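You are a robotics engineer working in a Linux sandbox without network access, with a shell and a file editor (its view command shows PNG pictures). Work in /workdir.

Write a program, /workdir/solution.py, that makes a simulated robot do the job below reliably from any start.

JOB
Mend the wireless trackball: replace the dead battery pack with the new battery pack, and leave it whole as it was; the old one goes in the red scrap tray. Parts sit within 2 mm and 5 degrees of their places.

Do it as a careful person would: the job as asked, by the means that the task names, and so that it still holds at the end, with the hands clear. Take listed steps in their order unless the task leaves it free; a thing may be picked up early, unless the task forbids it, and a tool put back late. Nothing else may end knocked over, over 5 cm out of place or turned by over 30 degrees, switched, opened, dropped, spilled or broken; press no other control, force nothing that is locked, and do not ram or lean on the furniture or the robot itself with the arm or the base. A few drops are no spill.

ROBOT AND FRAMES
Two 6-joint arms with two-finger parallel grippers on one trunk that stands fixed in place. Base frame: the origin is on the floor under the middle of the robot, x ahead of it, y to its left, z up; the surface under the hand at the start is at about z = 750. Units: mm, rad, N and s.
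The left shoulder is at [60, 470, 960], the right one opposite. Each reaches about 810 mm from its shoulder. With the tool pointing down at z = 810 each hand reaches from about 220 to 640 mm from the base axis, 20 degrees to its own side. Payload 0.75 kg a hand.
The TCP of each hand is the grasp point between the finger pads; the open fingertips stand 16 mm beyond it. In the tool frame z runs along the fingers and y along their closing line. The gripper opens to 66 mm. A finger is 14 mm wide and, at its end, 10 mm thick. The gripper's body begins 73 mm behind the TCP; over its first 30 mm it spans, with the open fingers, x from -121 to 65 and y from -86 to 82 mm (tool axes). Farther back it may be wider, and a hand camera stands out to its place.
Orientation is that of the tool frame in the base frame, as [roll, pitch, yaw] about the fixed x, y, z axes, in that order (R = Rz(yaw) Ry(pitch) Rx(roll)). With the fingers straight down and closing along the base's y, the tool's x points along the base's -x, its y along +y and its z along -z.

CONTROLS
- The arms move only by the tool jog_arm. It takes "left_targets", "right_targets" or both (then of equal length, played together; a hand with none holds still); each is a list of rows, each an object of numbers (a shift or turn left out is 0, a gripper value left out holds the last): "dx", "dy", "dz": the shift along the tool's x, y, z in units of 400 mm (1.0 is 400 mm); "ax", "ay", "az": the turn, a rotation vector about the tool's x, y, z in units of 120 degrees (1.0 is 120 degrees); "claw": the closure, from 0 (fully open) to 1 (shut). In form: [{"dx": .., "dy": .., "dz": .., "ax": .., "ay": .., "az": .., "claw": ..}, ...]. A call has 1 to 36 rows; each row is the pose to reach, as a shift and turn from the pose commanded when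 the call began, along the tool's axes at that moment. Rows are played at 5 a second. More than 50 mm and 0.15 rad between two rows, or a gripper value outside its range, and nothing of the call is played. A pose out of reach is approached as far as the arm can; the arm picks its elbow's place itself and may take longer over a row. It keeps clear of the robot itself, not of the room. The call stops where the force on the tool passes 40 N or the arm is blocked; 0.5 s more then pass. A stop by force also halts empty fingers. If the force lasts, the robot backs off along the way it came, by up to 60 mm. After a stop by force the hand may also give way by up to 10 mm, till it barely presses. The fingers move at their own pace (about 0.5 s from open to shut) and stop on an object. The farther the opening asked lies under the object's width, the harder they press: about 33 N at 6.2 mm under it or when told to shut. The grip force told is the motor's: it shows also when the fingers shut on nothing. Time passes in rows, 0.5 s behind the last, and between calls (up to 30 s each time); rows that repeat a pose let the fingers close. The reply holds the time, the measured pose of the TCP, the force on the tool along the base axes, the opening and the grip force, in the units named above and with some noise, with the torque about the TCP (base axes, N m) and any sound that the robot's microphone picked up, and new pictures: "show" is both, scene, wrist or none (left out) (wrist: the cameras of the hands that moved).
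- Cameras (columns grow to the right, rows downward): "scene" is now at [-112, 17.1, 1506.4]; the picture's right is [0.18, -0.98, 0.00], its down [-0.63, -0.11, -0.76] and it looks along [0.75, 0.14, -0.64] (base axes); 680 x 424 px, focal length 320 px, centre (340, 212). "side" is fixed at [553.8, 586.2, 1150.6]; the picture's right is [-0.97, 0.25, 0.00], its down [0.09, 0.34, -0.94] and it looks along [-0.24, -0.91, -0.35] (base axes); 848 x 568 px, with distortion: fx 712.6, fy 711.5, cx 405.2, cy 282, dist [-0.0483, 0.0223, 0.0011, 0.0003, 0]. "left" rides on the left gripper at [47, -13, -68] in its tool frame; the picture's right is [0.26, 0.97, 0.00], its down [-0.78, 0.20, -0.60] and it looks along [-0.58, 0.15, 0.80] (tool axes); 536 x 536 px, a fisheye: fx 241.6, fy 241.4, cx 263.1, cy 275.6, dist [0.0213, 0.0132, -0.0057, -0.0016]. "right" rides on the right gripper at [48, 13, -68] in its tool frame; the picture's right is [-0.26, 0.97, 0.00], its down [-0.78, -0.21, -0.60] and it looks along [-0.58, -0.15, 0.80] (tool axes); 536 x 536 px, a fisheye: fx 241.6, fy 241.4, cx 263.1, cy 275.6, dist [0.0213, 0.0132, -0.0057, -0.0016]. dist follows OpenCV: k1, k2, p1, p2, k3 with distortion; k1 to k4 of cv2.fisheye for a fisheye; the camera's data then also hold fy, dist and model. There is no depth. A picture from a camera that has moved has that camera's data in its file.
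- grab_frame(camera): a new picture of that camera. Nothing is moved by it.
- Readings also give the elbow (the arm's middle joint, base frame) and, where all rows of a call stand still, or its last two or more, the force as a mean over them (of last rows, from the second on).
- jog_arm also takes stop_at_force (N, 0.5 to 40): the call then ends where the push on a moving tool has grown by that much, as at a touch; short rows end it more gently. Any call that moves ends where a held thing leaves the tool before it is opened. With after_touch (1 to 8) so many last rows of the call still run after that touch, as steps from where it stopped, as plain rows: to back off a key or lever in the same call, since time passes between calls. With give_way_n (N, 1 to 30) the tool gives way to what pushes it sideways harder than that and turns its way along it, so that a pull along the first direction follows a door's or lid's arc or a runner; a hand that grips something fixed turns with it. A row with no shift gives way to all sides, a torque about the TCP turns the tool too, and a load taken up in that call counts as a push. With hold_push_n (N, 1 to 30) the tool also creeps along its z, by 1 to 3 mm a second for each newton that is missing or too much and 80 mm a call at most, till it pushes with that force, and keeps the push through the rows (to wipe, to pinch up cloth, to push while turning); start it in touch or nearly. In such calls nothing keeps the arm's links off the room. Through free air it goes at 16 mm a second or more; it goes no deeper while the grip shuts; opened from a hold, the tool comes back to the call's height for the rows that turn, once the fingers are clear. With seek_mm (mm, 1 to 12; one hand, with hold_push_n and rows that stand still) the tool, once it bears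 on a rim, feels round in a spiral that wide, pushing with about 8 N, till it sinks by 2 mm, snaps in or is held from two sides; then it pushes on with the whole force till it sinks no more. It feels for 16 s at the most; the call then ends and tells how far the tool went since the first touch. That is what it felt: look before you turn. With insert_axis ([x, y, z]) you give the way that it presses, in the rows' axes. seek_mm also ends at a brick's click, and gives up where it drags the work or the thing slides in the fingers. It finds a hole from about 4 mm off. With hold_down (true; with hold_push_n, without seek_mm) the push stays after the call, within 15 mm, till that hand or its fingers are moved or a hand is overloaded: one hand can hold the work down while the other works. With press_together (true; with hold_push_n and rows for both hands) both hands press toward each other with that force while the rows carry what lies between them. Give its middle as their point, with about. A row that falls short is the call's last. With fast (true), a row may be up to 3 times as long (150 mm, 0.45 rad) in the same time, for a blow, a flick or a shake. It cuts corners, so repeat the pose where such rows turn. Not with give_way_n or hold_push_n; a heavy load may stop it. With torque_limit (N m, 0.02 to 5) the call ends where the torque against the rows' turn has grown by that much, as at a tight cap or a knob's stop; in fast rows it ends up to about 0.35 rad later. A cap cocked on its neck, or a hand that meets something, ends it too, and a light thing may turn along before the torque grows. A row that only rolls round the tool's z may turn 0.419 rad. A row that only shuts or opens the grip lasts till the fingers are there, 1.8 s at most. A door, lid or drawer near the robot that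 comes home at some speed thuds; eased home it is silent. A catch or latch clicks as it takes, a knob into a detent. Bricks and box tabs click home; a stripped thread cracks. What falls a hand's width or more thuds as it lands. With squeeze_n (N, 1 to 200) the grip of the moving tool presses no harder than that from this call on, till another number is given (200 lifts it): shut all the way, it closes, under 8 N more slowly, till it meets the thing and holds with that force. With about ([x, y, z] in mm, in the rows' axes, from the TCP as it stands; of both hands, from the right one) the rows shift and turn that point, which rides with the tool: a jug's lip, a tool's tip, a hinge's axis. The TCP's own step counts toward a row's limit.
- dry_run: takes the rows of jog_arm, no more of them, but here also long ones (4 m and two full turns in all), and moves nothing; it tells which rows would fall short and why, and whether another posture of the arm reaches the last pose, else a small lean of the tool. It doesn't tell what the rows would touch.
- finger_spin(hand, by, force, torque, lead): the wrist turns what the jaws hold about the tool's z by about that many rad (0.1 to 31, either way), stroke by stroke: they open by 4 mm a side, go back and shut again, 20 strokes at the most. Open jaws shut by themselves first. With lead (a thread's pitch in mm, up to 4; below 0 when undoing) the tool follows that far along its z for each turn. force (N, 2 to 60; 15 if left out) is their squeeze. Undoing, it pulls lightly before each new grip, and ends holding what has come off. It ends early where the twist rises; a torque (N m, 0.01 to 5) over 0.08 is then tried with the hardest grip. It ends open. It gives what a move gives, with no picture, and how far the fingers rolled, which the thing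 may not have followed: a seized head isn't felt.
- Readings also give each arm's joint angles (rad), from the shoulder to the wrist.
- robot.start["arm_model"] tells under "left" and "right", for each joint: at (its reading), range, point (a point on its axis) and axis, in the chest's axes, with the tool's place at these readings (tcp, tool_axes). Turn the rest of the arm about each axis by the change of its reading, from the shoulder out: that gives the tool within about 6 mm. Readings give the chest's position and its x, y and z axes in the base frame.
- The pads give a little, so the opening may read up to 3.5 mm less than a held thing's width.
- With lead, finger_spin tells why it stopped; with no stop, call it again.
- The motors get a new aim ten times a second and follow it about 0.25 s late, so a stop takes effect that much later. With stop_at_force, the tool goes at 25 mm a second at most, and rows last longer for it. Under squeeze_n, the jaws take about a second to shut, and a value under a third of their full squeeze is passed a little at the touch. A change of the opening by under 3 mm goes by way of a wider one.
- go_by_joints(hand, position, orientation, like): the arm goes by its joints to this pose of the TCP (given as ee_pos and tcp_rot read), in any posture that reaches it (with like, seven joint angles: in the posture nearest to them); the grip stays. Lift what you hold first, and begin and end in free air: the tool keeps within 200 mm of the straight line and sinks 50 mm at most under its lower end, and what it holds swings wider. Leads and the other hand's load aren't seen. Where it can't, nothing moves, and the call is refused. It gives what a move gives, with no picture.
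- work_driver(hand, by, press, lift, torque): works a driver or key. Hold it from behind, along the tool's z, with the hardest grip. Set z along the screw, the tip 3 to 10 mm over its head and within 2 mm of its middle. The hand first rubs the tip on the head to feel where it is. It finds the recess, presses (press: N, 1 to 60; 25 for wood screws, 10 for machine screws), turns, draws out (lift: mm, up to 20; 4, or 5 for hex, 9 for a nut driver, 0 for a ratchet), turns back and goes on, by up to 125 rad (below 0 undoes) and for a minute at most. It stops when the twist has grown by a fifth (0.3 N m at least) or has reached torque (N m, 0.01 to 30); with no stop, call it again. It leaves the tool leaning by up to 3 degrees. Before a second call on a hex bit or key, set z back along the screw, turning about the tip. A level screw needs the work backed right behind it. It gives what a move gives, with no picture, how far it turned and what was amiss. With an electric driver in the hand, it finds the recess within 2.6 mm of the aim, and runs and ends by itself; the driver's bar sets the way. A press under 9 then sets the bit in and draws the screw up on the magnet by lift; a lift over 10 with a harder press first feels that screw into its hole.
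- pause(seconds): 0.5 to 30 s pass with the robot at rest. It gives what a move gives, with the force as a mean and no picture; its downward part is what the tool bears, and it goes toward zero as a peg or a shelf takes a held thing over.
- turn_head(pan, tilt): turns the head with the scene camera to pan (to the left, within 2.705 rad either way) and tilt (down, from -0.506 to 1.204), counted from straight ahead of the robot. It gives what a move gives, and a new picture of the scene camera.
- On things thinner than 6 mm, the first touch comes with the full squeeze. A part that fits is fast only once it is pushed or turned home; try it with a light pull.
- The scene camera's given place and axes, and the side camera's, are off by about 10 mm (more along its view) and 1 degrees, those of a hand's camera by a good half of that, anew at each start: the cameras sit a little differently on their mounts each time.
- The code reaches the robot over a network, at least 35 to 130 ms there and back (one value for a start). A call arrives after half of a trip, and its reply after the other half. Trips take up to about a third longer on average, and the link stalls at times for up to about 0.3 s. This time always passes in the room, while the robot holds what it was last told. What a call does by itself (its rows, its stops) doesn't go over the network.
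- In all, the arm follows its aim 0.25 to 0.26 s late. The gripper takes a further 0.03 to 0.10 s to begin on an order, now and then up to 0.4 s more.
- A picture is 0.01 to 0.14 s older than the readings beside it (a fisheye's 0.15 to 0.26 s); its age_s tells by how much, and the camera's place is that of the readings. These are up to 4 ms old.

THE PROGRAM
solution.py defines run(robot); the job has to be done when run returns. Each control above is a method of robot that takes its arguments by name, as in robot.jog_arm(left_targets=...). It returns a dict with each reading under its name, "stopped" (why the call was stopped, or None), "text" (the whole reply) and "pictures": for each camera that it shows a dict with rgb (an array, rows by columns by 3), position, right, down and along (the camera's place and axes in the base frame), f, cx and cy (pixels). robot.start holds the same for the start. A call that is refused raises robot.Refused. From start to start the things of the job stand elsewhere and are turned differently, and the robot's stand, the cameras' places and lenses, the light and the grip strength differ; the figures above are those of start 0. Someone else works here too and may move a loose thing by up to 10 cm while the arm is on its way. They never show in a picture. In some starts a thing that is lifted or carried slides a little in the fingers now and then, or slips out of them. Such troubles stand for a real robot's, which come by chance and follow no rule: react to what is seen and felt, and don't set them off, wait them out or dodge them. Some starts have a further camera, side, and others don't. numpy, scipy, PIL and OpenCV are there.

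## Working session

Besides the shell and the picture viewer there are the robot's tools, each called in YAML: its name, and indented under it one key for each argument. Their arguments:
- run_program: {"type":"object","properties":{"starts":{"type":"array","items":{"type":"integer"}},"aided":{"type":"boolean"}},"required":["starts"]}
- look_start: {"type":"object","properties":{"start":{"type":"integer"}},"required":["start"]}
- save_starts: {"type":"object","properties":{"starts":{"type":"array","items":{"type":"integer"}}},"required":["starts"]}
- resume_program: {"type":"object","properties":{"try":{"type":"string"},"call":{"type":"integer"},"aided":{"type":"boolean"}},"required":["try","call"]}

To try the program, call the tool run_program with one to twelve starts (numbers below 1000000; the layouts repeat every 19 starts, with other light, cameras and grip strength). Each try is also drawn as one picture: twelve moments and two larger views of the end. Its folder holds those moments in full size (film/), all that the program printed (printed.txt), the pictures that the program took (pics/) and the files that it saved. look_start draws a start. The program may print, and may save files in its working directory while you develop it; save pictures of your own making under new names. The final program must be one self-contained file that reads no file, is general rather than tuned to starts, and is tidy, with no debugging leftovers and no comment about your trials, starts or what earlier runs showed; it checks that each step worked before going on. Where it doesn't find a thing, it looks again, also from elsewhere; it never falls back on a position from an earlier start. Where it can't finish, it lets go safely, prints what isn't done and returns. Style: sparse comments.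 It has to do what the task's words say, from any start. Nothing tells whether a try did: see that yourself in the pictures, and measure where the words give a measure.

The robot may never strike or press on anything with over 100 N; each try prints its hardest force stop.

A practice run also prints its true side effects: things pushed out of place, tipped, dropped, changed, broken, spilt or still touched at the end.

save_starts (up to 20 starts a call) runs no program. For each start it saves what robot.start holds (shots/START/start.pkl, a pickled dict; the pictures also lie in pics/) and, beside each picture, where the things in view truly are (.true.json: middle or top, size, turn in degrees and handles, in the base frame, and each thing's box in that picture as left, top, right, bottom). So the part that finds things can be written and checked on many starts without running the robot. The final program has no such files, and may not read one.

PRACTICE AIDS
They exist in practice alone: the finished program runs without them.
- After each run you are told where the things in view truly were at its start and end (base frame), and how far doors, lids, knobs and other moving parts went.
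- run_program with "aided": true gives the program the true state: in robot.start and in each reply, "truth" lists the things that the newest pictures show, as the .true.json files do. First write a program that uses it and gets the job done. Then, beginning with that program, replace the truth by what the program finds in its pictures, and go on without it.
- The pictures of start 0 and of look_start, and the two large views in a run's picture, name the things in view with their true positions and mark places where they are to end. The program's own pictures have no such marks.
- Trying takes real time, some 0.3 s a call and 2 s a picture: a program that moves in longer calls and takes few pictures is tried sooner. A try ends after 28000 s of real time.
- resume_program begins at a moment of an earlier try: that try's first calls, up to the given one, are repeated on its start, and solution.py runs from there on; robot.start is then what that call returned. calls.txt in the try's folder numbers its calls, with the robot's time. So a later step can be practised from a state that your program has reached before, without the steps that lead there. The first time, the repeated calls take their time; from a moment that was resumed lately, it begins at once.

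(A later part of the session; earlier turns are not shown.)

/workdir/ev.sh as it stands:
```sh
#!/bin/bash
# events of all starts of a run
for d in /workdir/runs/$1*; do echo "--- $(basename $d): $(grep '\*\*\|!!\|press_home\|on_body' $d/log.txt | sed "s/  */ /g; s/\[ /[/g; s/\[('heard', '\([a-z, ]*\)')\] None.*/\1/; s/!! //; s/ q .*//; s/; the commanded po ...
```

run_program:
  starts: [0,1,5,10,11,18]

```text
start 0: the program ran to its end; ended at 297 s after 191 calls; force stops 0; side effects: tb cover is still touched; picture: runs/026_start0/film.png
truly, at the start (base frame, mm): wireless trackball middle [549.0, -113.0, 772.0], turned -59.0 degrees; new battery pack middle [437.0, -136.0, 757.0], turned 165.0 degrees; palm cover middle [523.0, -128.0, 775.0], turned -59.0 degrees; red scrap tray top [484.0, 47.0, 754.0], turned -1.0 degrees; scrap tray middle [484.0, 47.0, 760.0], turned -1.0 degrees; instruction card middle [488.0, -296.0, 751.0], turned -86.0 degrees; cross screwdriver middle [675.0, -315.0, 765.0], turned -76.0 degrees; sponge middle [668.0, 225.0, 766.0]
truly, at the end (base frame, mm): wireless trackball middle [516.0, -85.0, 772.0], turned 20.0 degrees; new battery pack middle [525.0, -107.0, 765.0], turned 20.0 degrees; palm cover middle [236.0, -392.0, 996.0], turned -90.0 degrees; dead battery pack middle [492.0, 52.0, 761.0], turned 11.0 degrees; red scrap tray top [484.0, 47.0, 754.0], turned -1.0 degrees; instruction card middle [488.0, -296.0, 751.0], turned -86.0 degrees
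truly, parts that move: red game controller right stick turns from -22 (shut) to 22 (open) degrees: 0 at the start, 0 to 0 on the way, 0 at the end; top pedestal drawer slides from 0 (shut) to 455 (open) mm: 0 at the start, 0 to 0 on the way, 0 at the end; print button slides from 0 (shut) to 2 (open) mm: -0 at the start, -0 to -0 on the way, -0 at the end; red game controller button 2 slides from 0 (shut) to 2 (open) mm: -0 at the start, -0 to -0 on the way, -0 at the end
While closing the cover: the trackball is not where it was
While closing the cover: the trackball is not where it was
Not done: closing the cover, putting the trackball back

start 1: the program ran to its end; ended at 534 s after 324 calls; force stops 0; side effects: none; picture: runs/026_start1/film.png
truly, at the start (base frame, mm): wireless trackball middle [448.0, 42.0, 772.0], turned -95.0 degrees; new battery pack middle [335.0, 37.0, 757.0], turned -126.0 degrees; palm cover middle [417.0, 44.0, 775.0], turned -95.0 degrees; red scrap tray top [390.0, -135.0, 754.0], turned -90.0 degrees; scrap tray middle [390.0, -135.0, 760.0], turned -90.0 degrees; instruction card middle [391.0, -284.0, 751.0], turned -106.0 degrees; lid middle [670.0, 45.0, 960.0], turned -90.0 degrees; mug middle [610.0, 145.0, 797.0], turned -150.0 degrees
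truly, at the end (base frame, mm): wireless trackball middle [449.0, 46.0, 772.0], turned -97.0 degrees; new battery pack middle [425.0, 49.0, 765.0], turned -97.0 degrees; palm cover middle [419.0, 50.0, 775.0], turned -98.0 degrees; dead battery pack middle [389.0, -134.0, 761.0], turned 3.0 degrees; red scrap tray top [390.0, -135.0, 754.0], turned -90.0 degrees; instruction card middle [391.0, -284.0, 751.0], turned -106.0 degrees; scrap tray middle [390.0, -135.0, 760.0], turned -90.0 degrees; sponge middle [568.0, 275.0, 766.0]; red game controller right stick middle [621.0, 419.0, 801.0], turned to 0.0 degrees (shut -22.0, open 22.0); red game controller direction pad middle [619.0, 471.0, 794.0], slid to -0.0 (shut 0.0, open 2.0); cross screwdriver middle [575.0, -265.0, 765.0], turned -76.0 degrees; red game controller middle [607.0, 445.0, 771.0], turned -90.0 degrees; red game controller left stick middle [644.0, 497.0, 796.0], turned to 0.0 degrees (shut -22.0, open 22.0)
truly, parts that move: red game controller right stick turns from -22 (shut) to 22 (open) degrees: 0 at the start, 0 to 0 on the way, 0 at the end; red game controller direction pad slides from 0 (shut) to 2 (open) mm: -0 at the start, -0 to -0 on the way, -0 at the end; red game controller left stick turns from -22 (shut) to 22 (open) degrees: 0 at the start, 0 to 0 on the way, 0 at the end; print button slides from 0 (shut) to 2 (open) mm: -0 at the start, -0 to -0 on the way, -0 at the end; red game controller button 2 slides from 0 (shut) to 2 (open) mm: -0 at the start, -0 to -0 on the way, -0 at the end; label printer lid turns from 0 (shut) to 105 (open) degrees: -0 at the start, -0 to -0 on the way, -0 at the end; red game controller right trigger button slides from 0 (shut) to 4 (open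) mm: -0 at the start, -0 to -0 on the way, -0 at the end; red game controller home button slides from 0 (shut) to 2 (open) mm: -0 at the start, -0 to -0 on the way, -0 at the end
While taking off the cover: there is no room to work on the trackball
Done.

start 5: the program ran to its end; ended at 247 s after 138 calls; force stops 0; side effects: tb dead was dropped, not set down; picture: runs/026_start5/film.png
truly, at the start (base frame, mm): wireless trackball middle [481.0, -56.0, 772.0], turned -88.0 degrees; new battery pack middle [518.0, 12.0, 757.0], turned -159.0 degrees; palm cover middle [450.0, -58.0, 775.0], turned -88.0 degrees; red scrap tray top [440.0, -185.0, 754.0], turned -90.0 degrees; scrap tray middle [440.0, -185.0, 760.0], turned -90.0 degrees; sponge middle [618.0, 225.0, 766.0]; mug middle [660.0, 95.0, 797.0], turned -150.0 degrees; instruction card middle [473.0, -332.0, 751.0], turned -94.0 degrees; lid middle [720.0, -5.0, 960.0], turned -90.0 degrees; water bottle middle [720.0, -5.0, 856.0], turned -90.0 degrees; print button middle [732.0, 204.0, 803.0], slid to -0.0 (shut 0.0, open 2.0)
truly, at the end (base frame, mm): wireless trackball middle [405.0, -30.0, 772.0], turned 1.0 degrees; new battery pack middle [518.0, 12.0, 757.0], turned -159.0 degrees; palm cover middle [514.0, -82.0, 764.0], turned 1.0 degrees; dead battery pack middle [406.0, -54.0, 765.0], turned 1.0 degrees; red scrap tray top [440.0, -185.0, 754.0], turned -90.0 degrees; instruction card middle [473.0, -332.0, 751.0], turned -94.0 degrees; scrap tray middle [440.0, -185.0, 760.0], turned -90.0 degrees; cross screwdriver middle [625.0, -315.0, 765.0], turned -76.0 degrees
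truly, parts that move: print button slides from 0 (shut) to 2 (open) mm: -0 at the start, -0 to -0 on the way, -0 at the end; top pedestal drawer slides from 0 (shut) to 455 (open) mm: 0 at the start, 0 to 0 on the way, 0 at the end; red game controller right stick turns from -22 (shut) to 22 (open) degrees: 0 at the start, 0 to 0 on the way, 0 at the end
While scrapping the dead pack: the dead pack did not come off
While scrapping the dead pack: the dead pack did not come off
Not done: scrapping the dead pack, fitting the new pack, closing the cover, putting the trackball back

start 10: the program ran to its end; ended at 400 s after 252 calls; force stops 0; side effects: none; picture: runs/026_start10/film.png
truly, at the start (base frame, mm): wireless trackball middle [346.0, -65.0, 772.0], turned -131.0 degrees; new battery pack middle [231.0, -43.0, 757.0], turned -88.0 degrees; palm cover middle [323.0, -45.0, 775.0], turned -131.0 degrees; red scrap tray top [290.0, -185.0, 754.0], turned -90.0 degrees; instruction card middle [327.0, -317.0, 751.0], turned -91.0 degrees; scrap tray middle [290.0, -185.0, 760.0], turned -90.0 degrees; cross screwdriver middle [475.0, -315.0, 765.0], turned -76.0 degrees; lid middle [570.0, -5.0, 960.0], turned -90.0 degrees; mug middle [510.0, 95.0, 797.0], turned -150.0 degrees; water bottle middle [570.0, -5.0, 856.0], turned -90.0 degrees; game case middle [550.0, -136.0, 785.0], turned -101.0 degrees; game case middle [550.0, -133.0, 771.0], turned -84.0 degrees; game case middle [550.0, -130.0, 757.0], turned -95.0 degrees; sponge middle [468.0, 225.0, 766.0]; print button middle [582.0, 204.0, 803.0], slid to -0.0 (shut 0.0, open 2.0); desk lamp middle [701.0, -340.0, 978.0], turned -90.0 degrees
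truly, at the end (base frame, mm): wireless trackball middle [345.0, -65.0, 772.0], turned -133.0 degrees; new battery pack middle [327.0, -48.0, 765.0], turned -134.0 degrees; palm cover middle [323.0, -44.0, 775.0], turned -134.0 degrees; dead battery pack middle [290.0, -183.0, 761.0], turned 31.0 degrees; red scrap tray top [290.0, -185.0, 754.0], turned -90.0 degrees; instruction card middle [327.0, -317.0, 751.0], turned -91.0 degrees; scrap tray middle [290.0, -185.0, 760.0], turned -90.0 degrees; cross screwdriver middle [475.0, -315.0, 765.0], turned -76.0 degrees; red game controller right stick middle [521.0, 369.0, 801.0], turned to 0.0 degrees (shut -22.0, open 22.0); red game controller direction pad middle [520.0, 421.0, 794.0], slid to -0.0 (shut 0.0, open 2.0); red game controller middle [507.0, 395.0, 771.0], turned -90.0 degrees; red game controller left stick middle [544.0, 447.0, 796.0], turned to 0.0 degrees (shut -22.0, open 22.0); sponge middle [468.0, 225.0, 766.0]; marker pen middle [475.0, 560.0, 759.0], turned -102.0 degrees; clone button middle [560.0, 500.0, 811.0], slid to -0.0 (shut 0.0, open 2.0); duplicator power switch middle [564.0, 601.0, 810.0], turned to -9.0 degrees (shut -9.0, open 9.0)
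truly, parts that move: print button slides from 0 (shut) to 2 (open) mm: -0 at the start, -0 to -0 on the way, -0 at the end; red game controller right stick turns from -22 (shut) to 22 (open) degrees: 0 at the start, 0 to 0 on the way, 0 at the end; red game controller direction pad slides from 0 (shut) to 2 (open) mm: -0 at the start, -0 to -0 on the way, -0 at the end; red game controller button 3 slides from 0 (shut) to 2 (open) mm: -0 at the start, -0 to -0 on the way, -0 at the end; red game controller left stick turns from -22 (shut) to 22 (open) degrees: 0 at the start, 0 to 0 on the way, 0 at the end; red game controller button 4 slides from 0 (shut) to 2 (open) mm: -0 at the start, -0 to -0 on the way, -0 at the end; red game controller button 2 slides from 0 (shut) to 2 (open) mm: -0 at the start, -0 to -0 on the way, -0 at the end; label printer lid turns from 0 (shut) to 105 (open) degrees: -0 at the start, -0 to -0 on the way, -0 at the end
Done.

start 11: the program ran to its end; ended at 380 s after 241 calls; force stops 0; side effects: tb cover is still touched; picture: runs/026_start11/film.png
truly, at the start (base frame, mm): wireless trackball middle [326.0, -31.0, 772.0], turned -54.0 degrees; new battery pack middle [303.0, 225.0, 757.0], turned -38.0 degrees; palm cover middle [301.0, -49.0, 775.0], turned -54.0 degrees; red scrap tray top [267.0, 99.0, 754.0], turned 3.0 degrees; instruction card middle [349.0, -232.0, 751.0], turned -110.0 degrees; cross screwdriver middle [525.0, -265.0, 765.0], turned -76.0 degrees; game case middle [600.0, -86.0, 785.0], turned -101.0 degrees; game case middle [600.0, -83.0, 771.0], turned -84.0 degrees; lid middle [620.0, 45.0, 960.0], turned -90.0 degrees; game case middle [600.0, -80.0, 757.0],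 turned -95.0 degrees; scrap tray middle [267.0, 99.0, 760.0], turned 3.0 degrees; sponge middle [518.0, 275.0, 766.0]; mug middle [560.0, 145.0, 797.0], turned -150.0 degrees; water bottle middle [620.0, 45.0, 856.0], turned -90.0 degrees; print button middle [632.0, 254.0, 803.0], slid to -0.0 (shut 0.0, open 2.0); red game controller button 2 middle [591.0, 382.0, 789.0], slid to -0.0 (shut 0.0, open 2.0)
truly, at the end (base frame, mm): wireless trackball middle [413.0, 49.0, 772.0], turned -177.0 degrees; new battery pack middle [411.0, 73.0, 765.0], turned -177.0 degrees; palm cover middle [238.0, 397.0, 991.0], turned -91.0 degrees; dead battery pack middle [268.0, 100.0, 761.0], turned 155.0 degrees; red scrap tray top [267.0, 99.0, 754.0], turned 3.0 degrees; instruction card middle [349.0, -232.0, 751.0], turned -110.0 degrees; sponge middle [518.0, 275.0, 766.0]; red game controller right stick middle [571.0, 419.0, 801.0], turned to 0.0 degrees (shut -22.0, open 22.0); scrap tray middle [267.0, 99.0, 760.0], turned 3.0 degrees; cross screwdriver middle [525.0, -265.0, 765.0], turned -76.0 degrees; red game controller middle [557.0, 445.0, 771.0], turned -90.0 degrees; red game controller left stick middle [594.0, 497.0, 796.0], turned to 0.0 degrees (shut -22.0, open 22.0); marker pen middle [525.0, 610.0, 759.0], turned -102.0 degrees
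truly, parts that move: print button slides from 0 (shut) to 2 (open) mm: -0 at the start, -0 to -0 on the way, -0 at the end; red game controller button 2 slides from 0 (shut) to 2 (open) mm: -0 at the start, -0 to -0 on the way, -0 at the end; red game controller right stick turns from -22 (shut) to 22 (open) degrees: 0 at the start, 0 to 0 on the way, 0 at the end; red game controller button 1 slides from 0 (shut) to 2 (open) mm: -0 at the start, -0 to -0 on the way, -0 at the end; label printer lid turns from 0 (shut) to 105 (open) degrees: -0 at the start, -0 to -0 on the way, -0 at the end; red game controller left stick turns from -22 (shut) to 22 (open) degrees: 0 at the start, 0 to 0 on the way, 0 at the end; red game controller right shoulder button slides from 0 (shut) to 2 (open) mm: -0 at the start, -0 to -0 on the way, -0 at the end; red game controller right trigger button slides from 0 (shut) to 4 (open) mm: -0 at the start, -0 to -0 on the way, -0 at the end
While fitting the new pack: the fingers did not shut on the new pack
While closing the cover: the trackball is not where it was
While closing the cover: the trackball is not where it was
Not done: closing the cover, putting the trackball back

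start 18: the program ran to its end; ended at 305 s after 197 calls; force stops 0; side effects: tb pack is still touched; picture: runs/026_start18/film.png
truly, at the start (base frame, mm): wireless trackball middle [448.0, 96.0, 772.0], turned -15.0 degrees; new battery pack middle [536.0, -37.0, 757.0], turned -53.0 degrees; palm cover middle [440.0, 67.0, 775.0], turned -15.0 degrees; red scrap tray top [460.0, -195.0, 754.0], turned 19.0 degrees; scrap tray middle [460.0, -195.0, 760.0], turned 19.0 degrees; lid middle [720.0, -55.0, 960.0], turned -90.0 degrees; water bottle middle [720.0, -55.0, 856.0], turned -90.0 degrees; game case middle [700.0, -186.0, 785.0], turned -101.0 degrees; instruction card middle [446.0, -406.0, 751.0], turned -91.0 degrees; game case middle [700.0, -183.0, 771.0], turned -84.0 degrees; mug middle [660.0, 45.0, 797.0], turned -150.0 degrees; game case middle [700.0, -180.0, 757.0], turned -95.0 degrees; cross screwdriver middle [625.0, -365.0, 765.0], turned -76.0 degrees; sponge middle [618.0, 175.0, 766.0]
truly, at the end (base frame, mm): wireless trackball middle [397.0, 16.0, 772.0], turned 0.0 degrees; new battery pack middle [259.0, -391.0, 994.0], turned -89.0 degrees; palm cover middle [378.0, -112.0, 764.0], turned 1.0 degrees; dead battery pack middle [461.0, -194.0, 761.0], turned 2.0 degrees; red scrap tray top [460.0, -195.0, 754.0], turned 19.0 degrees; instruction card middle [446.0, -406.0, 751.0], turned -91.0 degrees; scrap tray middle [460.0, -195.0, 760.0], turned 19.0 degrees; cross screwdriver middle [625.0, -365.0, 765.0], turned -76.0 degrees; marker pen middle [625.0, 510.0, 759.0], turned -102.0 degrees
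truly, parts that move: print button slides from 0 (shut) to 2 (open) mm: -0 at the start, -0 to -0 on the way, -0 at the end; red game controller right stick turns from -22 (shut) to 22 (open) degrees: 0 at the start, 0 to 0 on the way, 0 at the end; red game controller direction pad slides from 0 (shut) to 2 (open) mm: -0 at the start, -0 to -0 on the way, -0 at the end; label printer lid turns from 0 (shut) to 105 (open) degrees: -0 at the start, -0 to -0 on the way, -0 at the end; red game controller button 3 slides from 0 (shut) to 2 (open) mm: -0 at the start, -0 to -0 on the way, -0 at the end; red game controller button 2 slides from 0 (shut) to 2 (open) mm: -0 at the start, -0 to -0 on the way, -0 at the end; red game controller button 4 slides from 0 (shut) to 2 (open) mm: -0 at the start, -0 to -0 on the way, -0 at the end; red game controller button 1 slides from 0 (shut) to 2 (open) mm: -0 at the start, -0 to -0 on the way, -0 at the end
While fitting the new pack: the new pack does not go into its seat
While fitting the new pack: the new pack does not go into its seat
Not done: fitting the new pack, closing the cover, putting the trackball back
```

```bash
cd /workdir && ./ev.sh 026
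```

```text
--- 026_start0:  106.3 pop; 171.1 pop; 244.9 == press_home right new pack; 251.0 snap; 253.2 on_body [-0.1 0.2 0.3] [0.7 -0.2 -0. ]; 281.3 ** TROUBLE the trackball is not where it was; 289.9 ** TROUBLE the trackball is not where it was;
--- 026_start1:  114.4 ** TROUBLE there is no room to work on the trackball; 264.7 pop; 330.9 pop; 417.0 == press_home right new pack; 423.6 snap; 425.8 on_body [-0.1 0.1 0.3] [0.3 1.5 -0.2]; 462.0 snap; 466.4 on_body [0. 0.2 0.3] [-0.4 0.1 -0. ];
--- 026_start10:  105.1 pop; 175.9 pop; 262.3 == press_home right new pack; 268.2 snap; 270.3 on_body [-0.3 -0.1 -0. ] [-0.6 3.1 -0.3]; 336.7 snap; 341.3 on_body [0.1 0.3 -0.1] [-1.4 0.6 0.2];
--- 026_start11:  117.0 pop; 183.3 pop; 238.8 ** TROUBLE the fingers did not shut on the new pack; 280.7 == press_home left new pack; 287.0 snap; 289.2 on_body [-0. 0. -0.4] [-0.1 -0.1 0.2]; 340.7 ** TROUBLE the trackball is not where it was; 374.0 ** TROUBLE the trackball is not where it was;
--- 026_start18:  113.6 pop; 184.3 pop; 270.3 ** TROUBLE the new pack does not go into its seat; 298.3 ** TROUBLE the new pack does not go into its seat;
--- 026_start5:  105.5 pop; 159.3 pop; 182.9 ** TROUBLE the dead pack did not come off; 240.7 ** TROUBLE the dead pack did not come off;
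```

```bash
cd /workdir && wc -l src/* && cat src/a_base.py src/b_vision.py src/c_shapes.py
```

```text
   75 src/a_base.py
  233 src/b_vision.py
   95 src/c_shapes.py
  222 src/d_arm.py
  560 src/e_job.py
   67 src/z_debug.py
 1252 total
"""Replace the trackball's battery pack: one hand works, the other holds the body down."""
import cv2
import numpy as np
from numpy.linalg import inv, norm
from scipy import ndimage
from scipy.interpolate import CubicSpline, LinearNDInterpolator
from scipy.spatial.transform import Rotation

DESK_Z = 750.0
UP = np.array([0.0, 0.0, 1.0])


class Trouble(Exception):
    """A step did not work out."""


# ---------------------------------------------------------------- frames

def rot(w):
    return cv2.Rodrigues(np.array(w, float))[0]


def rotvec(T):
    return Rotation.from_matrix(T[:3, :3]).as_rotvec()


def frame(p=(0, 0, 0), R=np.eye(3)):
    T = np.eye(4)
    T[:3, :3], T[:3, 3] = R, p
    return T


def twist(x):
    return frame(x[:3], rot(x[3:]))


def untwist(T):
    return np.r_[T[:3, 3], rotvec(T)]


def apply(T, points):
    return np.asarray(points, float) @ T[:3, :3].T + T[:3, 3]


def unit(v):
    return v / np.maximum(norm(v, axis=-1, keepdims=True), 1e-12)


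def between(a, b):
    """The shortest turn that takes direction a to direction b."""
    return rot(unit(np.cross(a, b)) * np.arctan2(norm(np.cross(a, b)), a @ b))


def planar(x, y, yaw, z=DESK_Z):
    return frame((x, y, z), rot(UP * yaw))


def heading(T):
    return np.arctan2(T[1, 0] - T[0, 1], T[0, 0] + T[1, 1])


def raised(T, dz):
    return frame(UP * dz) @ T


def wrap(angle):
    return (angle + np.pi) % (2 * np.pi) - np.pi


def hand_pose(p, azimuth, lean=0):
    """Fingers down, the camera side toward the azimuth and the wrist leaning that way (degrees)."""
    R = rot(UP * np.radians(azimuth)) @ np.diag([1.0, -1, -1]) @ rot((0, -np.radians(lean), 0))
    return frame(p, R)


# ---------------------------------------------------------------- pictures

DESK, ORANGE, GREY, BLACK, BLUE, GREEN, LABEL, SLATE, RED, HIDDEN = range(10)
# Lightness, red over blue, and greenness as log ratios to the desk, and their spreads.
TINT = np.array([[0, 0, 0], [-.35, .9, .02], [.2, -.1, .01], [-.95, -.1, -.01], [-.7, -.82, -.155],
                 [-.75, -.1, .42], [.25, -.07, .05], [-.4, -.05, 0], [-.75, .85, -.39], [0, 0, 0]])
SPREAD = np.array([[.3, .06, .015], [.22, .16, .035], [.25, .06, .015], [.25, .1, .02], [.25, .2, .035],
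                   [.3, .07, .1], [.2, .06, .03], [.35, .08, .02], [.3, .2, .08], [1, 1, 1]])
TO_TINT = np.array([[1 / 3, 1, -.5], [1 / 3, 0, 1], [1 / 3, -1, -.5]], np.float32)


def tint(rgb):
    return np.log(rgb + 6) @ TO_TINT


class Picture:
    def __init__(self, data):
        self.rgb = data["rgb"].astype(np.float32)
        self.f = np.array([data["f"], data.get("fy", data["f"])])
        self.centre = np.array([data["cx"], data["cy"]]) - .5
        self.fisheye = data["dist"] if data.get("model") == "fisheye" else None
        axes = np.array([data["right"], data["down"], data["along"]]).T
        self.place = frame(data["position"], Rotation.from_matrix(axes).as_matrix())
        self.fingers = []

    def bend(self, angle):
        return angle * np.polyval([*self.fisheye[::-1], 1], angle ** 2)

    def project(self, points):
        side, depth = points[..., :2], points[..., 2:]
        if self.fisheye is None:
            return side / np.maximum(depth, 1e-3) * self.f + self.centre
        return unit(side) * self.bend(np.arctan2(norm(side, axis=-1, keepdims=True), depth)) * self.f + self.centre

    def rays(self, pixels):
        side = (pixels - self.centre) / self.f
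        radius = norm(side, axis=-1, keepdims=True)
        angle = np.arctan(radius)
        if self.fisheye is not None:
            for _ in range(6):
                angle = np.minimum(angle + radius - self.bend(angle), 1.4)
        return np.concatenate([unit(side) * np.sin(angle), np.cos(angle)], -1)

    def on_level(self, pixels, z):
        rays = self.rays(pixels) @ self.place[:3, :3].T
        return self.place[:3, 3] + rays * (z - self.place[2, 3]) / np.minimum(rays[..., 2:], -1e-3)

    def pixels(self, points):
        return self.project(apply(inv(self.place), points))

    def sample(self, pixels, image=None):
        image = self.rgb if image is None else image
        grid = pixels.astype(np.float32).reshape(len(pixels), -1, 2)
        return cv2.remap(image, grid, None, cv2.INTER_LINEAR).reshape(*pixels.shape[:-1], -1)

    def inside(self, pixels):
        size = np.array(self.rgb.shape[1::-1])
        ok = ((pixels > 2) & (pixels < size - 3)).all(-1)
        return ok if self.fisheye is None else ok & (norm(pixels - self.centre, axis=-1) < .49 * size[0])


class Mesh:
    """A coloured surface, made from grids of points."""

    def __init__(self, *grids):
        points, faces, colours, count = [], [], [], 0
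        for grid, colour in grids:
            index = count + np.arange(grid.size // 3).reshape(grid.shape[:2])
            count += index.size
            a, b, c, d = index[:-1, :-1], index[:-1, 1:], index[1:, 1:], index[1:, :-1]
            points.append(grid.reshape(-1, 3))
            faces += [np.stack(corners, -1).reshape(-1, 3) for corners in ((a, b, c), (a, c, d))]
            colours += [np.broadcast_to(colour, a.shape).ravel()] * 2
        self.points = np.vstack(points)
        _, first, same = np.unique(self.points.round(3) + 0.0, axis=0, return_index=True, return_inverse=True)
        faces = first[same.ravel()][np.vstack(faces)]
        proper = (faces != np.roll(faces, 1, 1)).all(1)
        self.faces, self.colours = faces[proper], np.concatenate(colours)[proper]
        edges = np.sort(np.stack([self.faces, np.roll(self.faces, -1, 1)], -1).reshape(-1, 2), 1)
        self.edges, one, which = np.unique(edges, axis=0, return_index=True, return_inverse=True)
        other = one.copy()
        other[which.ravel()] = np.arange(len(edges))
        self.sides = np.stack([one, other], 1) // 3


def cast(scene, rays):
    """Colour and distance of what each ray meets first; scene holds (mesh, pose in the camera's frame)."""
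    distance, colour = np.full(len(rays), 1e4), np.full(len(rays), DESK)
    for mesh, T in scene:
        a, b, c = apply(T, mesh.points)[mesh.faces].transpose(1, 0, 2)
        normal = np.cross(b - a, c - a)
        offset = (normal * a).sum(1)
        front = np.flatnonzero(offset < 0)
        hit = np.ones((len(rays), len(front)), bool)
        for p, q in ((a, b), (b, c), (c, a)):
            hit &= rays.astype(np.float32) @ unit(np.cross(p[front], q[front])).T.astype(np.float32) <= 1e-7
        ray, face = np.nonzero(hit)
        face = front[face]
        far = offset[face] / np.minimum((rays[ray] * normal[face]).sum(1), -1e-9)
        np.minimum.at(distance, ray, far)
        first = far <= distance[ray]
        colour[ray[first]] = mesh.colours[face[first]]
    return colour, distance


def outline(pic, mesh, T, others=(), gap=2.5):
    """The mesh's visible colour borders: model points, normals in the picture, the colours on both sides."""
    points = apply(T, mesh.points)
    a, b, c = points[mesh.faces].transpose(1, 0, 2)
    front = ((np.cross(b - a, c - a) * a).sum(1) < 0)[mesh.sides]
    colours = mesh.colours[mesh.sides]
    border = (front[:, 0] != front[:, 1]) | (colours[:, 0] != colours[:, 1]) | (mesh.sides[:, 0] == mesh.sides[:, 1])
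    a, b = points[mesh.edges[front.any(1) & border].T]
    run = np.r_[0, np.cumsum(np.minimum(norm(pic.project(b) - pic.project(a), axis=1), 150) + 1e-6)]
    at = np.interp(np.arange(0, run[-1], gap), run, np.arange(len(run)))
    a, b = a[at.astype(int)], b[at.astype(int)]
    points = a + (b - a) * (at % 1)[:, None]
    pixels = pic.project(points)
    normals = unit(pic.project(points + 1e-3 * (b - a)) - pixels)[:, ::-1] * [1, -1]
    probes = np.vstack([pixels + k * normals for k in (-2, -.15, .15, 2)])
    colour, distance = (v.reshape(4, -1) for v in cast([(mesh, T), *others], pic.rays(probes)))
    ok = (colour[1] != colour[2]) & (colour[0] == colour[1]) & (colour[2] == colour[3]) & (colour != HIDDEN).all(0)
    ok &= (distance[1:3].min(0) > norm(points, axis=1) - 5) & pic.inside(pixels)
    return apply(inv(T), points[ok]), normals[ok], colour[1:3, ok]


def match(pic, pixels, normals, colours, reach):
    """How far along each normal the expected colour step lies, and how well it shows."""
    along = np.arange(-reach - 3, reach + 3.1, .5)
    line = pixels[:, None] + along[:, None] * normals[:, None]
    aside = normals[:, None, ::-1] * [.8, -.8]
    rgb = (pic.sample(line) + pic.sample(line + aside) + pic.sample(line - aside)) / 3
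    tints = ndimage.uniform_filter1d(tint(rgb), 3, 1)
    step, sharp = tints[:, 10:-2] - tints[:, 2:-10], tints[:, 8:-4] - tints[:, 4:-8]
    want, spread = (TINT[colours[1]] - TINT[colours[0]])[:, None], np.hypot(*SPREAD[colours])[:, None]
    like = np.exp(-(((step - want) / spread) ** 2).sum(2) / 12)
    share = (step * want / spread ** 2).sum(2) / ((want / spread) ** 2).sum(2)
    size = norm(sharp / [.4, .3, .12], axis=2)
    score = like * np.clip(2 * share, 0, 1) * size / (size + .5) * pic.inside(line[:, :-12]) * pic.inside(line[:, 12:])
    best = (score * (1 - .3 * abs(along[6:-6]) / reach)).argmax(1)
    rows = np.arange(len(pixels))
    window = rgb[rows[:, None], best[:, None] + np.arange(13)]
    low = window[:, :3].mean(1, keepdims=True)
    rise = window[:, -3:].mean(1, keepdims=True) - low
    mix = ((window - low) * rise).sum(2) / ((rise ** 2).sum(2) + 1)
    fine = (.5 - np.clip(mix[:, 2:-2], 0, 1)).sum(1) / 2
    return along[6:-6][best] + fine, np.clip((score[rows, best] - .1) / .5, 0, 1)


def fit(pic, mesh, prior, spread, others=(), reaches=(10, 6, 4, 3, 3), start=None):
    """The mesh's pose in the camera's frame, its covariance, and the share of the outline that was found."""
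    T, stiff = prior if start is None else start, inv(spread)
    for reach in reaches:
        points, normals, colours = outline(pic, mesh, T, others)
        if len(points) < 12:
            return T, spread, 0.0
        pixels = pic.project(apply(T, points))
        shift, trust = match(pic, pixels, normals, colours, reach)
        goal = (pixels * normals).sum(1) + shift
        for scale in reach * np.array([.5, .35, .25, .2]):
            seen = apply(T, points)
            now = (pic.project(seen) * normals).sum(1)
            slope = np.stack([(pic.project(seen + .01 * axis) * normals).sum(1) - now for axis in T[:3, :3].T], 1) * 100
            slope = np.hstack([slope, np.cross(points, slope)])
            weight = trust / (1 + ((goal - now) / scale) ** 2) ** 2 / (1 + scale ** 2)
            posterior = inv(slope.T @ (slope * weight[:, None]) + stiff)
            T = T @ twist(posterior @ (slope.T @ (weight * (goal - now)) - stiff @ untwist(inv(prior) @ T)))
    clear = norm((TINT[colours[1]] - TINT[colours[0]]) / np.hypot(*SPREAD[colours]), axis=1) > 2
    return T, posterior, ((abs(goal - now) < 1.2) & (trust > .15))[clear].sum() / (clear.sum() + 5)


def disc(radius, step):
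    grid = np.mgrid[-(radius // step):radius // step + 1, -(radius // step):radius // step + 1, :1].reshape(3, -1).T
    return grid[norm(grid, axis=1) * step <= radius] * step


def against_desk(pic, centre):
    """The picture's tints relative to that of the desk round the centre; a fourth layer tells where they count."""
    tints = tint(cv2.GaussianBlur(pic.rgb, (0, 0), .7))
    coarse = np.mgrid[2:tints.shape[0]:4, 2:tints.shape[1]:4][::-1].transpose(1, 2, 0).astype(float)
    clear = cast(pic.fingers, pic.rays(coarse.reshape(-1, 2)))[0].reshape(coarse.shape[:2]) == DESK
    clear &= pic.inside(coarse)
    off = norm(pic.on_level(coarse, DESK_Z)[..., :2] - centre[:2], axis=2)[clear]
    near = tints[2::4, 2::4][clear][off < max(200, np.percentile(off, 3))]
    desk = np.median(near[near[:, 0] >= np.percentile(near[:, 0], 35)], 0)
    clear = ndimage.binary_erosion(clear).repeat(4, 0).repeat(4, 1)
    return np.dstack([tints - desk, clear]).astype(np.float32)


def search(pic, mesh, rest, centre, radius, count=3):
    """The places on the desk near the centre that look most like the thing lying as in rest: (score, pose)."""
    weights = np.array([1 / .7, 1 / .3, 1 / .12, 1], np.float32)
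    tints = against_desk(pic, centre) * weights
    view, size = inv(pic.place), np.ptp(apply(rest, mesh.points), axis=0)

    def scores(pose, shifts):
        T = view @ pose
        hull = cv2.convexHull(pic.project(apply(T, mesh.points)).astype(np.float32))[:, 0]
        hull = hull.mean(0) + (hull - hull.mean(0)) * 1.35
        pixels = hull.min(0) + np.ptp(hull, axis=0) * (np.arange(220)[:, None] * [.7548777, .5698403] % 1)
        pixels = pixels[[cv2.pointPolygonTest(hull, tuple(p), False) > 0 for p in pixels]]
        rays = pic.rays(pixels)
        colours, far = cast([(mesh, T)], rays)
        points = np.where(colours[:, None] == DESK, apply(view, pic.on_level(pixels, DESK_Z)), rays * far[:, None])
        pixels = pic.project(points.astype(np.float32) + (shifts @ view[:3, :3].T).astype(np.float32)[:, None])
        seen = pic.sample(pixels, tints)
        want = (TINT[colours] * weights[:3]).astype(np.float32)
        valid, miss = seen[..., 3], seen[..., :3] - want
        miss[..., 0] -= .8 * ((miss[..., 0] * valid).sum(1) / (valid.sum(1) + 1))[:, None]
        plain = ((want - [.8 * want[:, 0].mean(), 0, 0]) ** 2).sum(1)
        return (valid * np.maximum(plain - (miss ** 2).sum(2), -5)).sum(1) / plain.sum()

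    step, found = size[:2].min() / 5, []
    shifts, turns = disc(radius, step), np.arange(20) * np.pi / 10
    tinted = cv2.dilate(norm(tints[..., :3] * [.3, 1, 1], axis=2) * tints[..., 3], np.ones((5, 5)))
    spots = pic.pixels(np.r_[centre[:2], DESK_Z + size[2] / 2] + shifts)
    shifts = np.vstack([shifts[pic.sample(spots, tinted)[:, 0] > .4], [0, 0, 0]])
    table = np.array([scores(planar(*centre[:2], turn) @ rest, shifts) for turn in turns])
    for _ in range(count):
        i, j = np.unravel_index(table.argmax(), table.shape)
        table[:, norm(shifts - shifts[j], axis=1) < 4 * step] = -np.inf
        place, fine = centre[:2] + shifts[j, :2], disc(1.5 * step, step / 3)
        tries = turns[i] + np.add.outer([0, np.pi], np.arange(-3, 4) * .09).ravel()
        close = np.array([scores(planar(*place, turn) @ rest, fine) for turn in tries])
        i, j = np.unravel_index(close.argmax(), close.shape)
        found.append((close[i, j], planar(*place + fine[j, :2], tries[i]) @ rest))
    return sorted(found, key=lambda entry: -entry[0])


def doubt(*sigmas):
    return np.diag(np.array(sigmas, float) ** 2)


# ---------------------------------------------------------------- shapes (mm; y points toward the ball)

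DECK = 10.2


def footprint(angle, share=1.0):
    c, s = np.cos(angle), np.sin(angle)
    power = np.where(s > 0, 4.15, 3.016)
    k = share / (abs(c) ** power + abs(s) ** power) ** (1 / power)
    return k * c * 27.82 * np.polyval([-.062, .136, .134, -.111, 1], k * s), k * s * 61


def dome(first, last):
    angle, rise = np.linspace(first, last, 25)[None], np.linspace(0, np.pi / 2, 10)[:, None]
    s = np.sin(angle)
    p, q = 3.33 - np.where(s > 0, .382, .635) * s * s, 3.469 + np.where(s > 0, .193, .446) * s * s
    k = 1.0
    for _ in range(12):
        k = k / ((k * abs(np.cos(rise))) ** p + (k * np.sin(rise)) ** q) ** (2 / (p + q))
    x, y = footprint(angle, k * np.cos(rise))
    height = CubicSpline(np.linspace(-61, 61, 7), [11.8, 24.94, 28.45, 29.23, 24.42, 17.25, 11.7])(y)
    grid = np.stack([x, y, DECK + .01 + height * k * np.sin(rise)], -1)
    return grid, np.vstack([grid[:, 0], grid[-2::-1, -1]])


def oblong(a, b, z, radius=0.0):
    angle = np.radians(np.repeat([0, 90, 180, 270], 3) + np.tile([0, 45, 90], 4))
    corner = np.repeat([[1, 1], [-1, 1], [-1, -1], [1, -1]], 3, 0) * [a - radius, b - radius]
    ring = np.c_[corner + radius * np.c_[np.cos(angle), np.sin(angle)], np.full(12, z)]
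    return np.vstack([ring, ring[:1]])


def middle(ring):
    return ring * 0 + ring[:-1].mean(0)


def body_grids():
    x, y = footprint(np.linspace(0, 2 * np.pi, 49))
    out = unit(np.c_[np.gradient(y), -np.gradient(x)])
    out[[0, -1]] = 1, 0
    slab = [np.c_[np.c_[x, y] + out * grow, 0 * x + z] for grow, z in ((-.5, 0), (.1, 1.4), (.1, 9.15), (-.4, DECK))]
    shell, wall = (part + [0, .5, 0] * (1 - part[..., 1:2] / 61) for part in dome(0, np.pi))
    top = LinearNDInterpolator(shell[..., :2].reshape(-1, 2), shell[..., 2].ravel())
    around = np.linspace(0, 2 * np.pi, 29)

    def ball(e):
        return [0, 27.44, 26.75] + 17.21 * np.stack([np.cos(e) * np.cos(around), np.cos(e) * np.sin(around), np.sin(e)], -1)

    low = 0 * around + .4
    for _ in range(8):
        low = (low + np.arcsin((top(ball(low)[:, :2]) - 26.6) / 17.21)) / 2
    bay = np.array([oblong(16.5, 21.5, 10, 2), oblong(16.5, 21.5, 13, 2), oblong(12.3, 17.3, 10.3, 1)]) - [0, 24, 0]
    return [(np.array([*slab, middle(slab[-1])]), BLACK), (bay, BLACK), (shell, GREY),
            (np.array([wall, wall * [0, 1, 0] + UP * DECK]), GREY),
            (ball(low + (np.pi / 2 - low) * np.linspace(0, 1, 8)[:, None]), BLUE)]


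def cover_grids():
    shell, wall = dome(np.pi, 2 * np.pi)
    notch, mouth = (np.clip(part, [-19, -48, 0], [19, 0, 23]) for part in (wall, shell[0]))
    back = notch - [0, 48, 0]
    grids = shell, np.array([wall, notch, back, back * [0, 1, 0] + UP * DECK]), np.array([mouth, shell[0]])
    return [(grid - COVER_SEAT[:3, 3], ORANGE) for grid in grids]


def pack_grids(colour):
    rings = [oblong(12 - inset, 17 - inset, z, 1.6 - inset)
             for inset, z in ((1.58, -7), (.47, -6.53), (0, -5.42), (0, 5.42), (.47, 6.53), (1.58, 7))]
    label = oblong(10.7, 15.35, 7.05)
    arrow = np.array([[6.1, 5.8, 7.1], [0, 13.7, 7.1], [-6.1, 5.8, 7.1], [6.1, 5.8, 7.1]])
    return [(np.array([middle(rings[0]), *rings, middle(rings[-1])]), colour),
            (np.array([label, middle(label)]), LABEL), (np.array([arrow, middle(arrow)]), BLACK)]


def tray_grids():
    rings = [oblong(42.5, 50, 0, 8), oblong(42.5, 50, 19, 8), oblong(39.5, 47, 19, 5), oblong(39.5, 47, 4, 5)]
    return [(np.array([*rings, middle(rings[-1])]), RED)]


def finger_mesh(opening, colour):
    w = opening / 2
    tip = np.array([[7.56, w, 16], [7.4, w + 2.07, 16], [-2.38, w + 2.07, 16], [-2.38, w, 16], [7.56, w, 16]])
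    knee = np.array([[16.7, w + 3.9, -25], [15.9, w + 19.2, -25], [-16.9, w + 19.2, -25], [-16.9, w + 3.9, -25],
                     [16.7, w + 3.9, -25]])
    grid = np.array([knee + (knee - tip) * .6, knee, tip, middle(tip)])
    return Mesh(*[((grid * [1, s, 1])[:, ::s], np.array([[HIDDEN], [colour], [colour]])) for s in (1, -1)])


def placed(grids, T):
    return [(apply(T, grid), colour) for grid, colour in grids]


COVER_SEAT = frame((0, -28, DECK + 12))
PACK_SEAT = frame((0, -24, 15.5))
```

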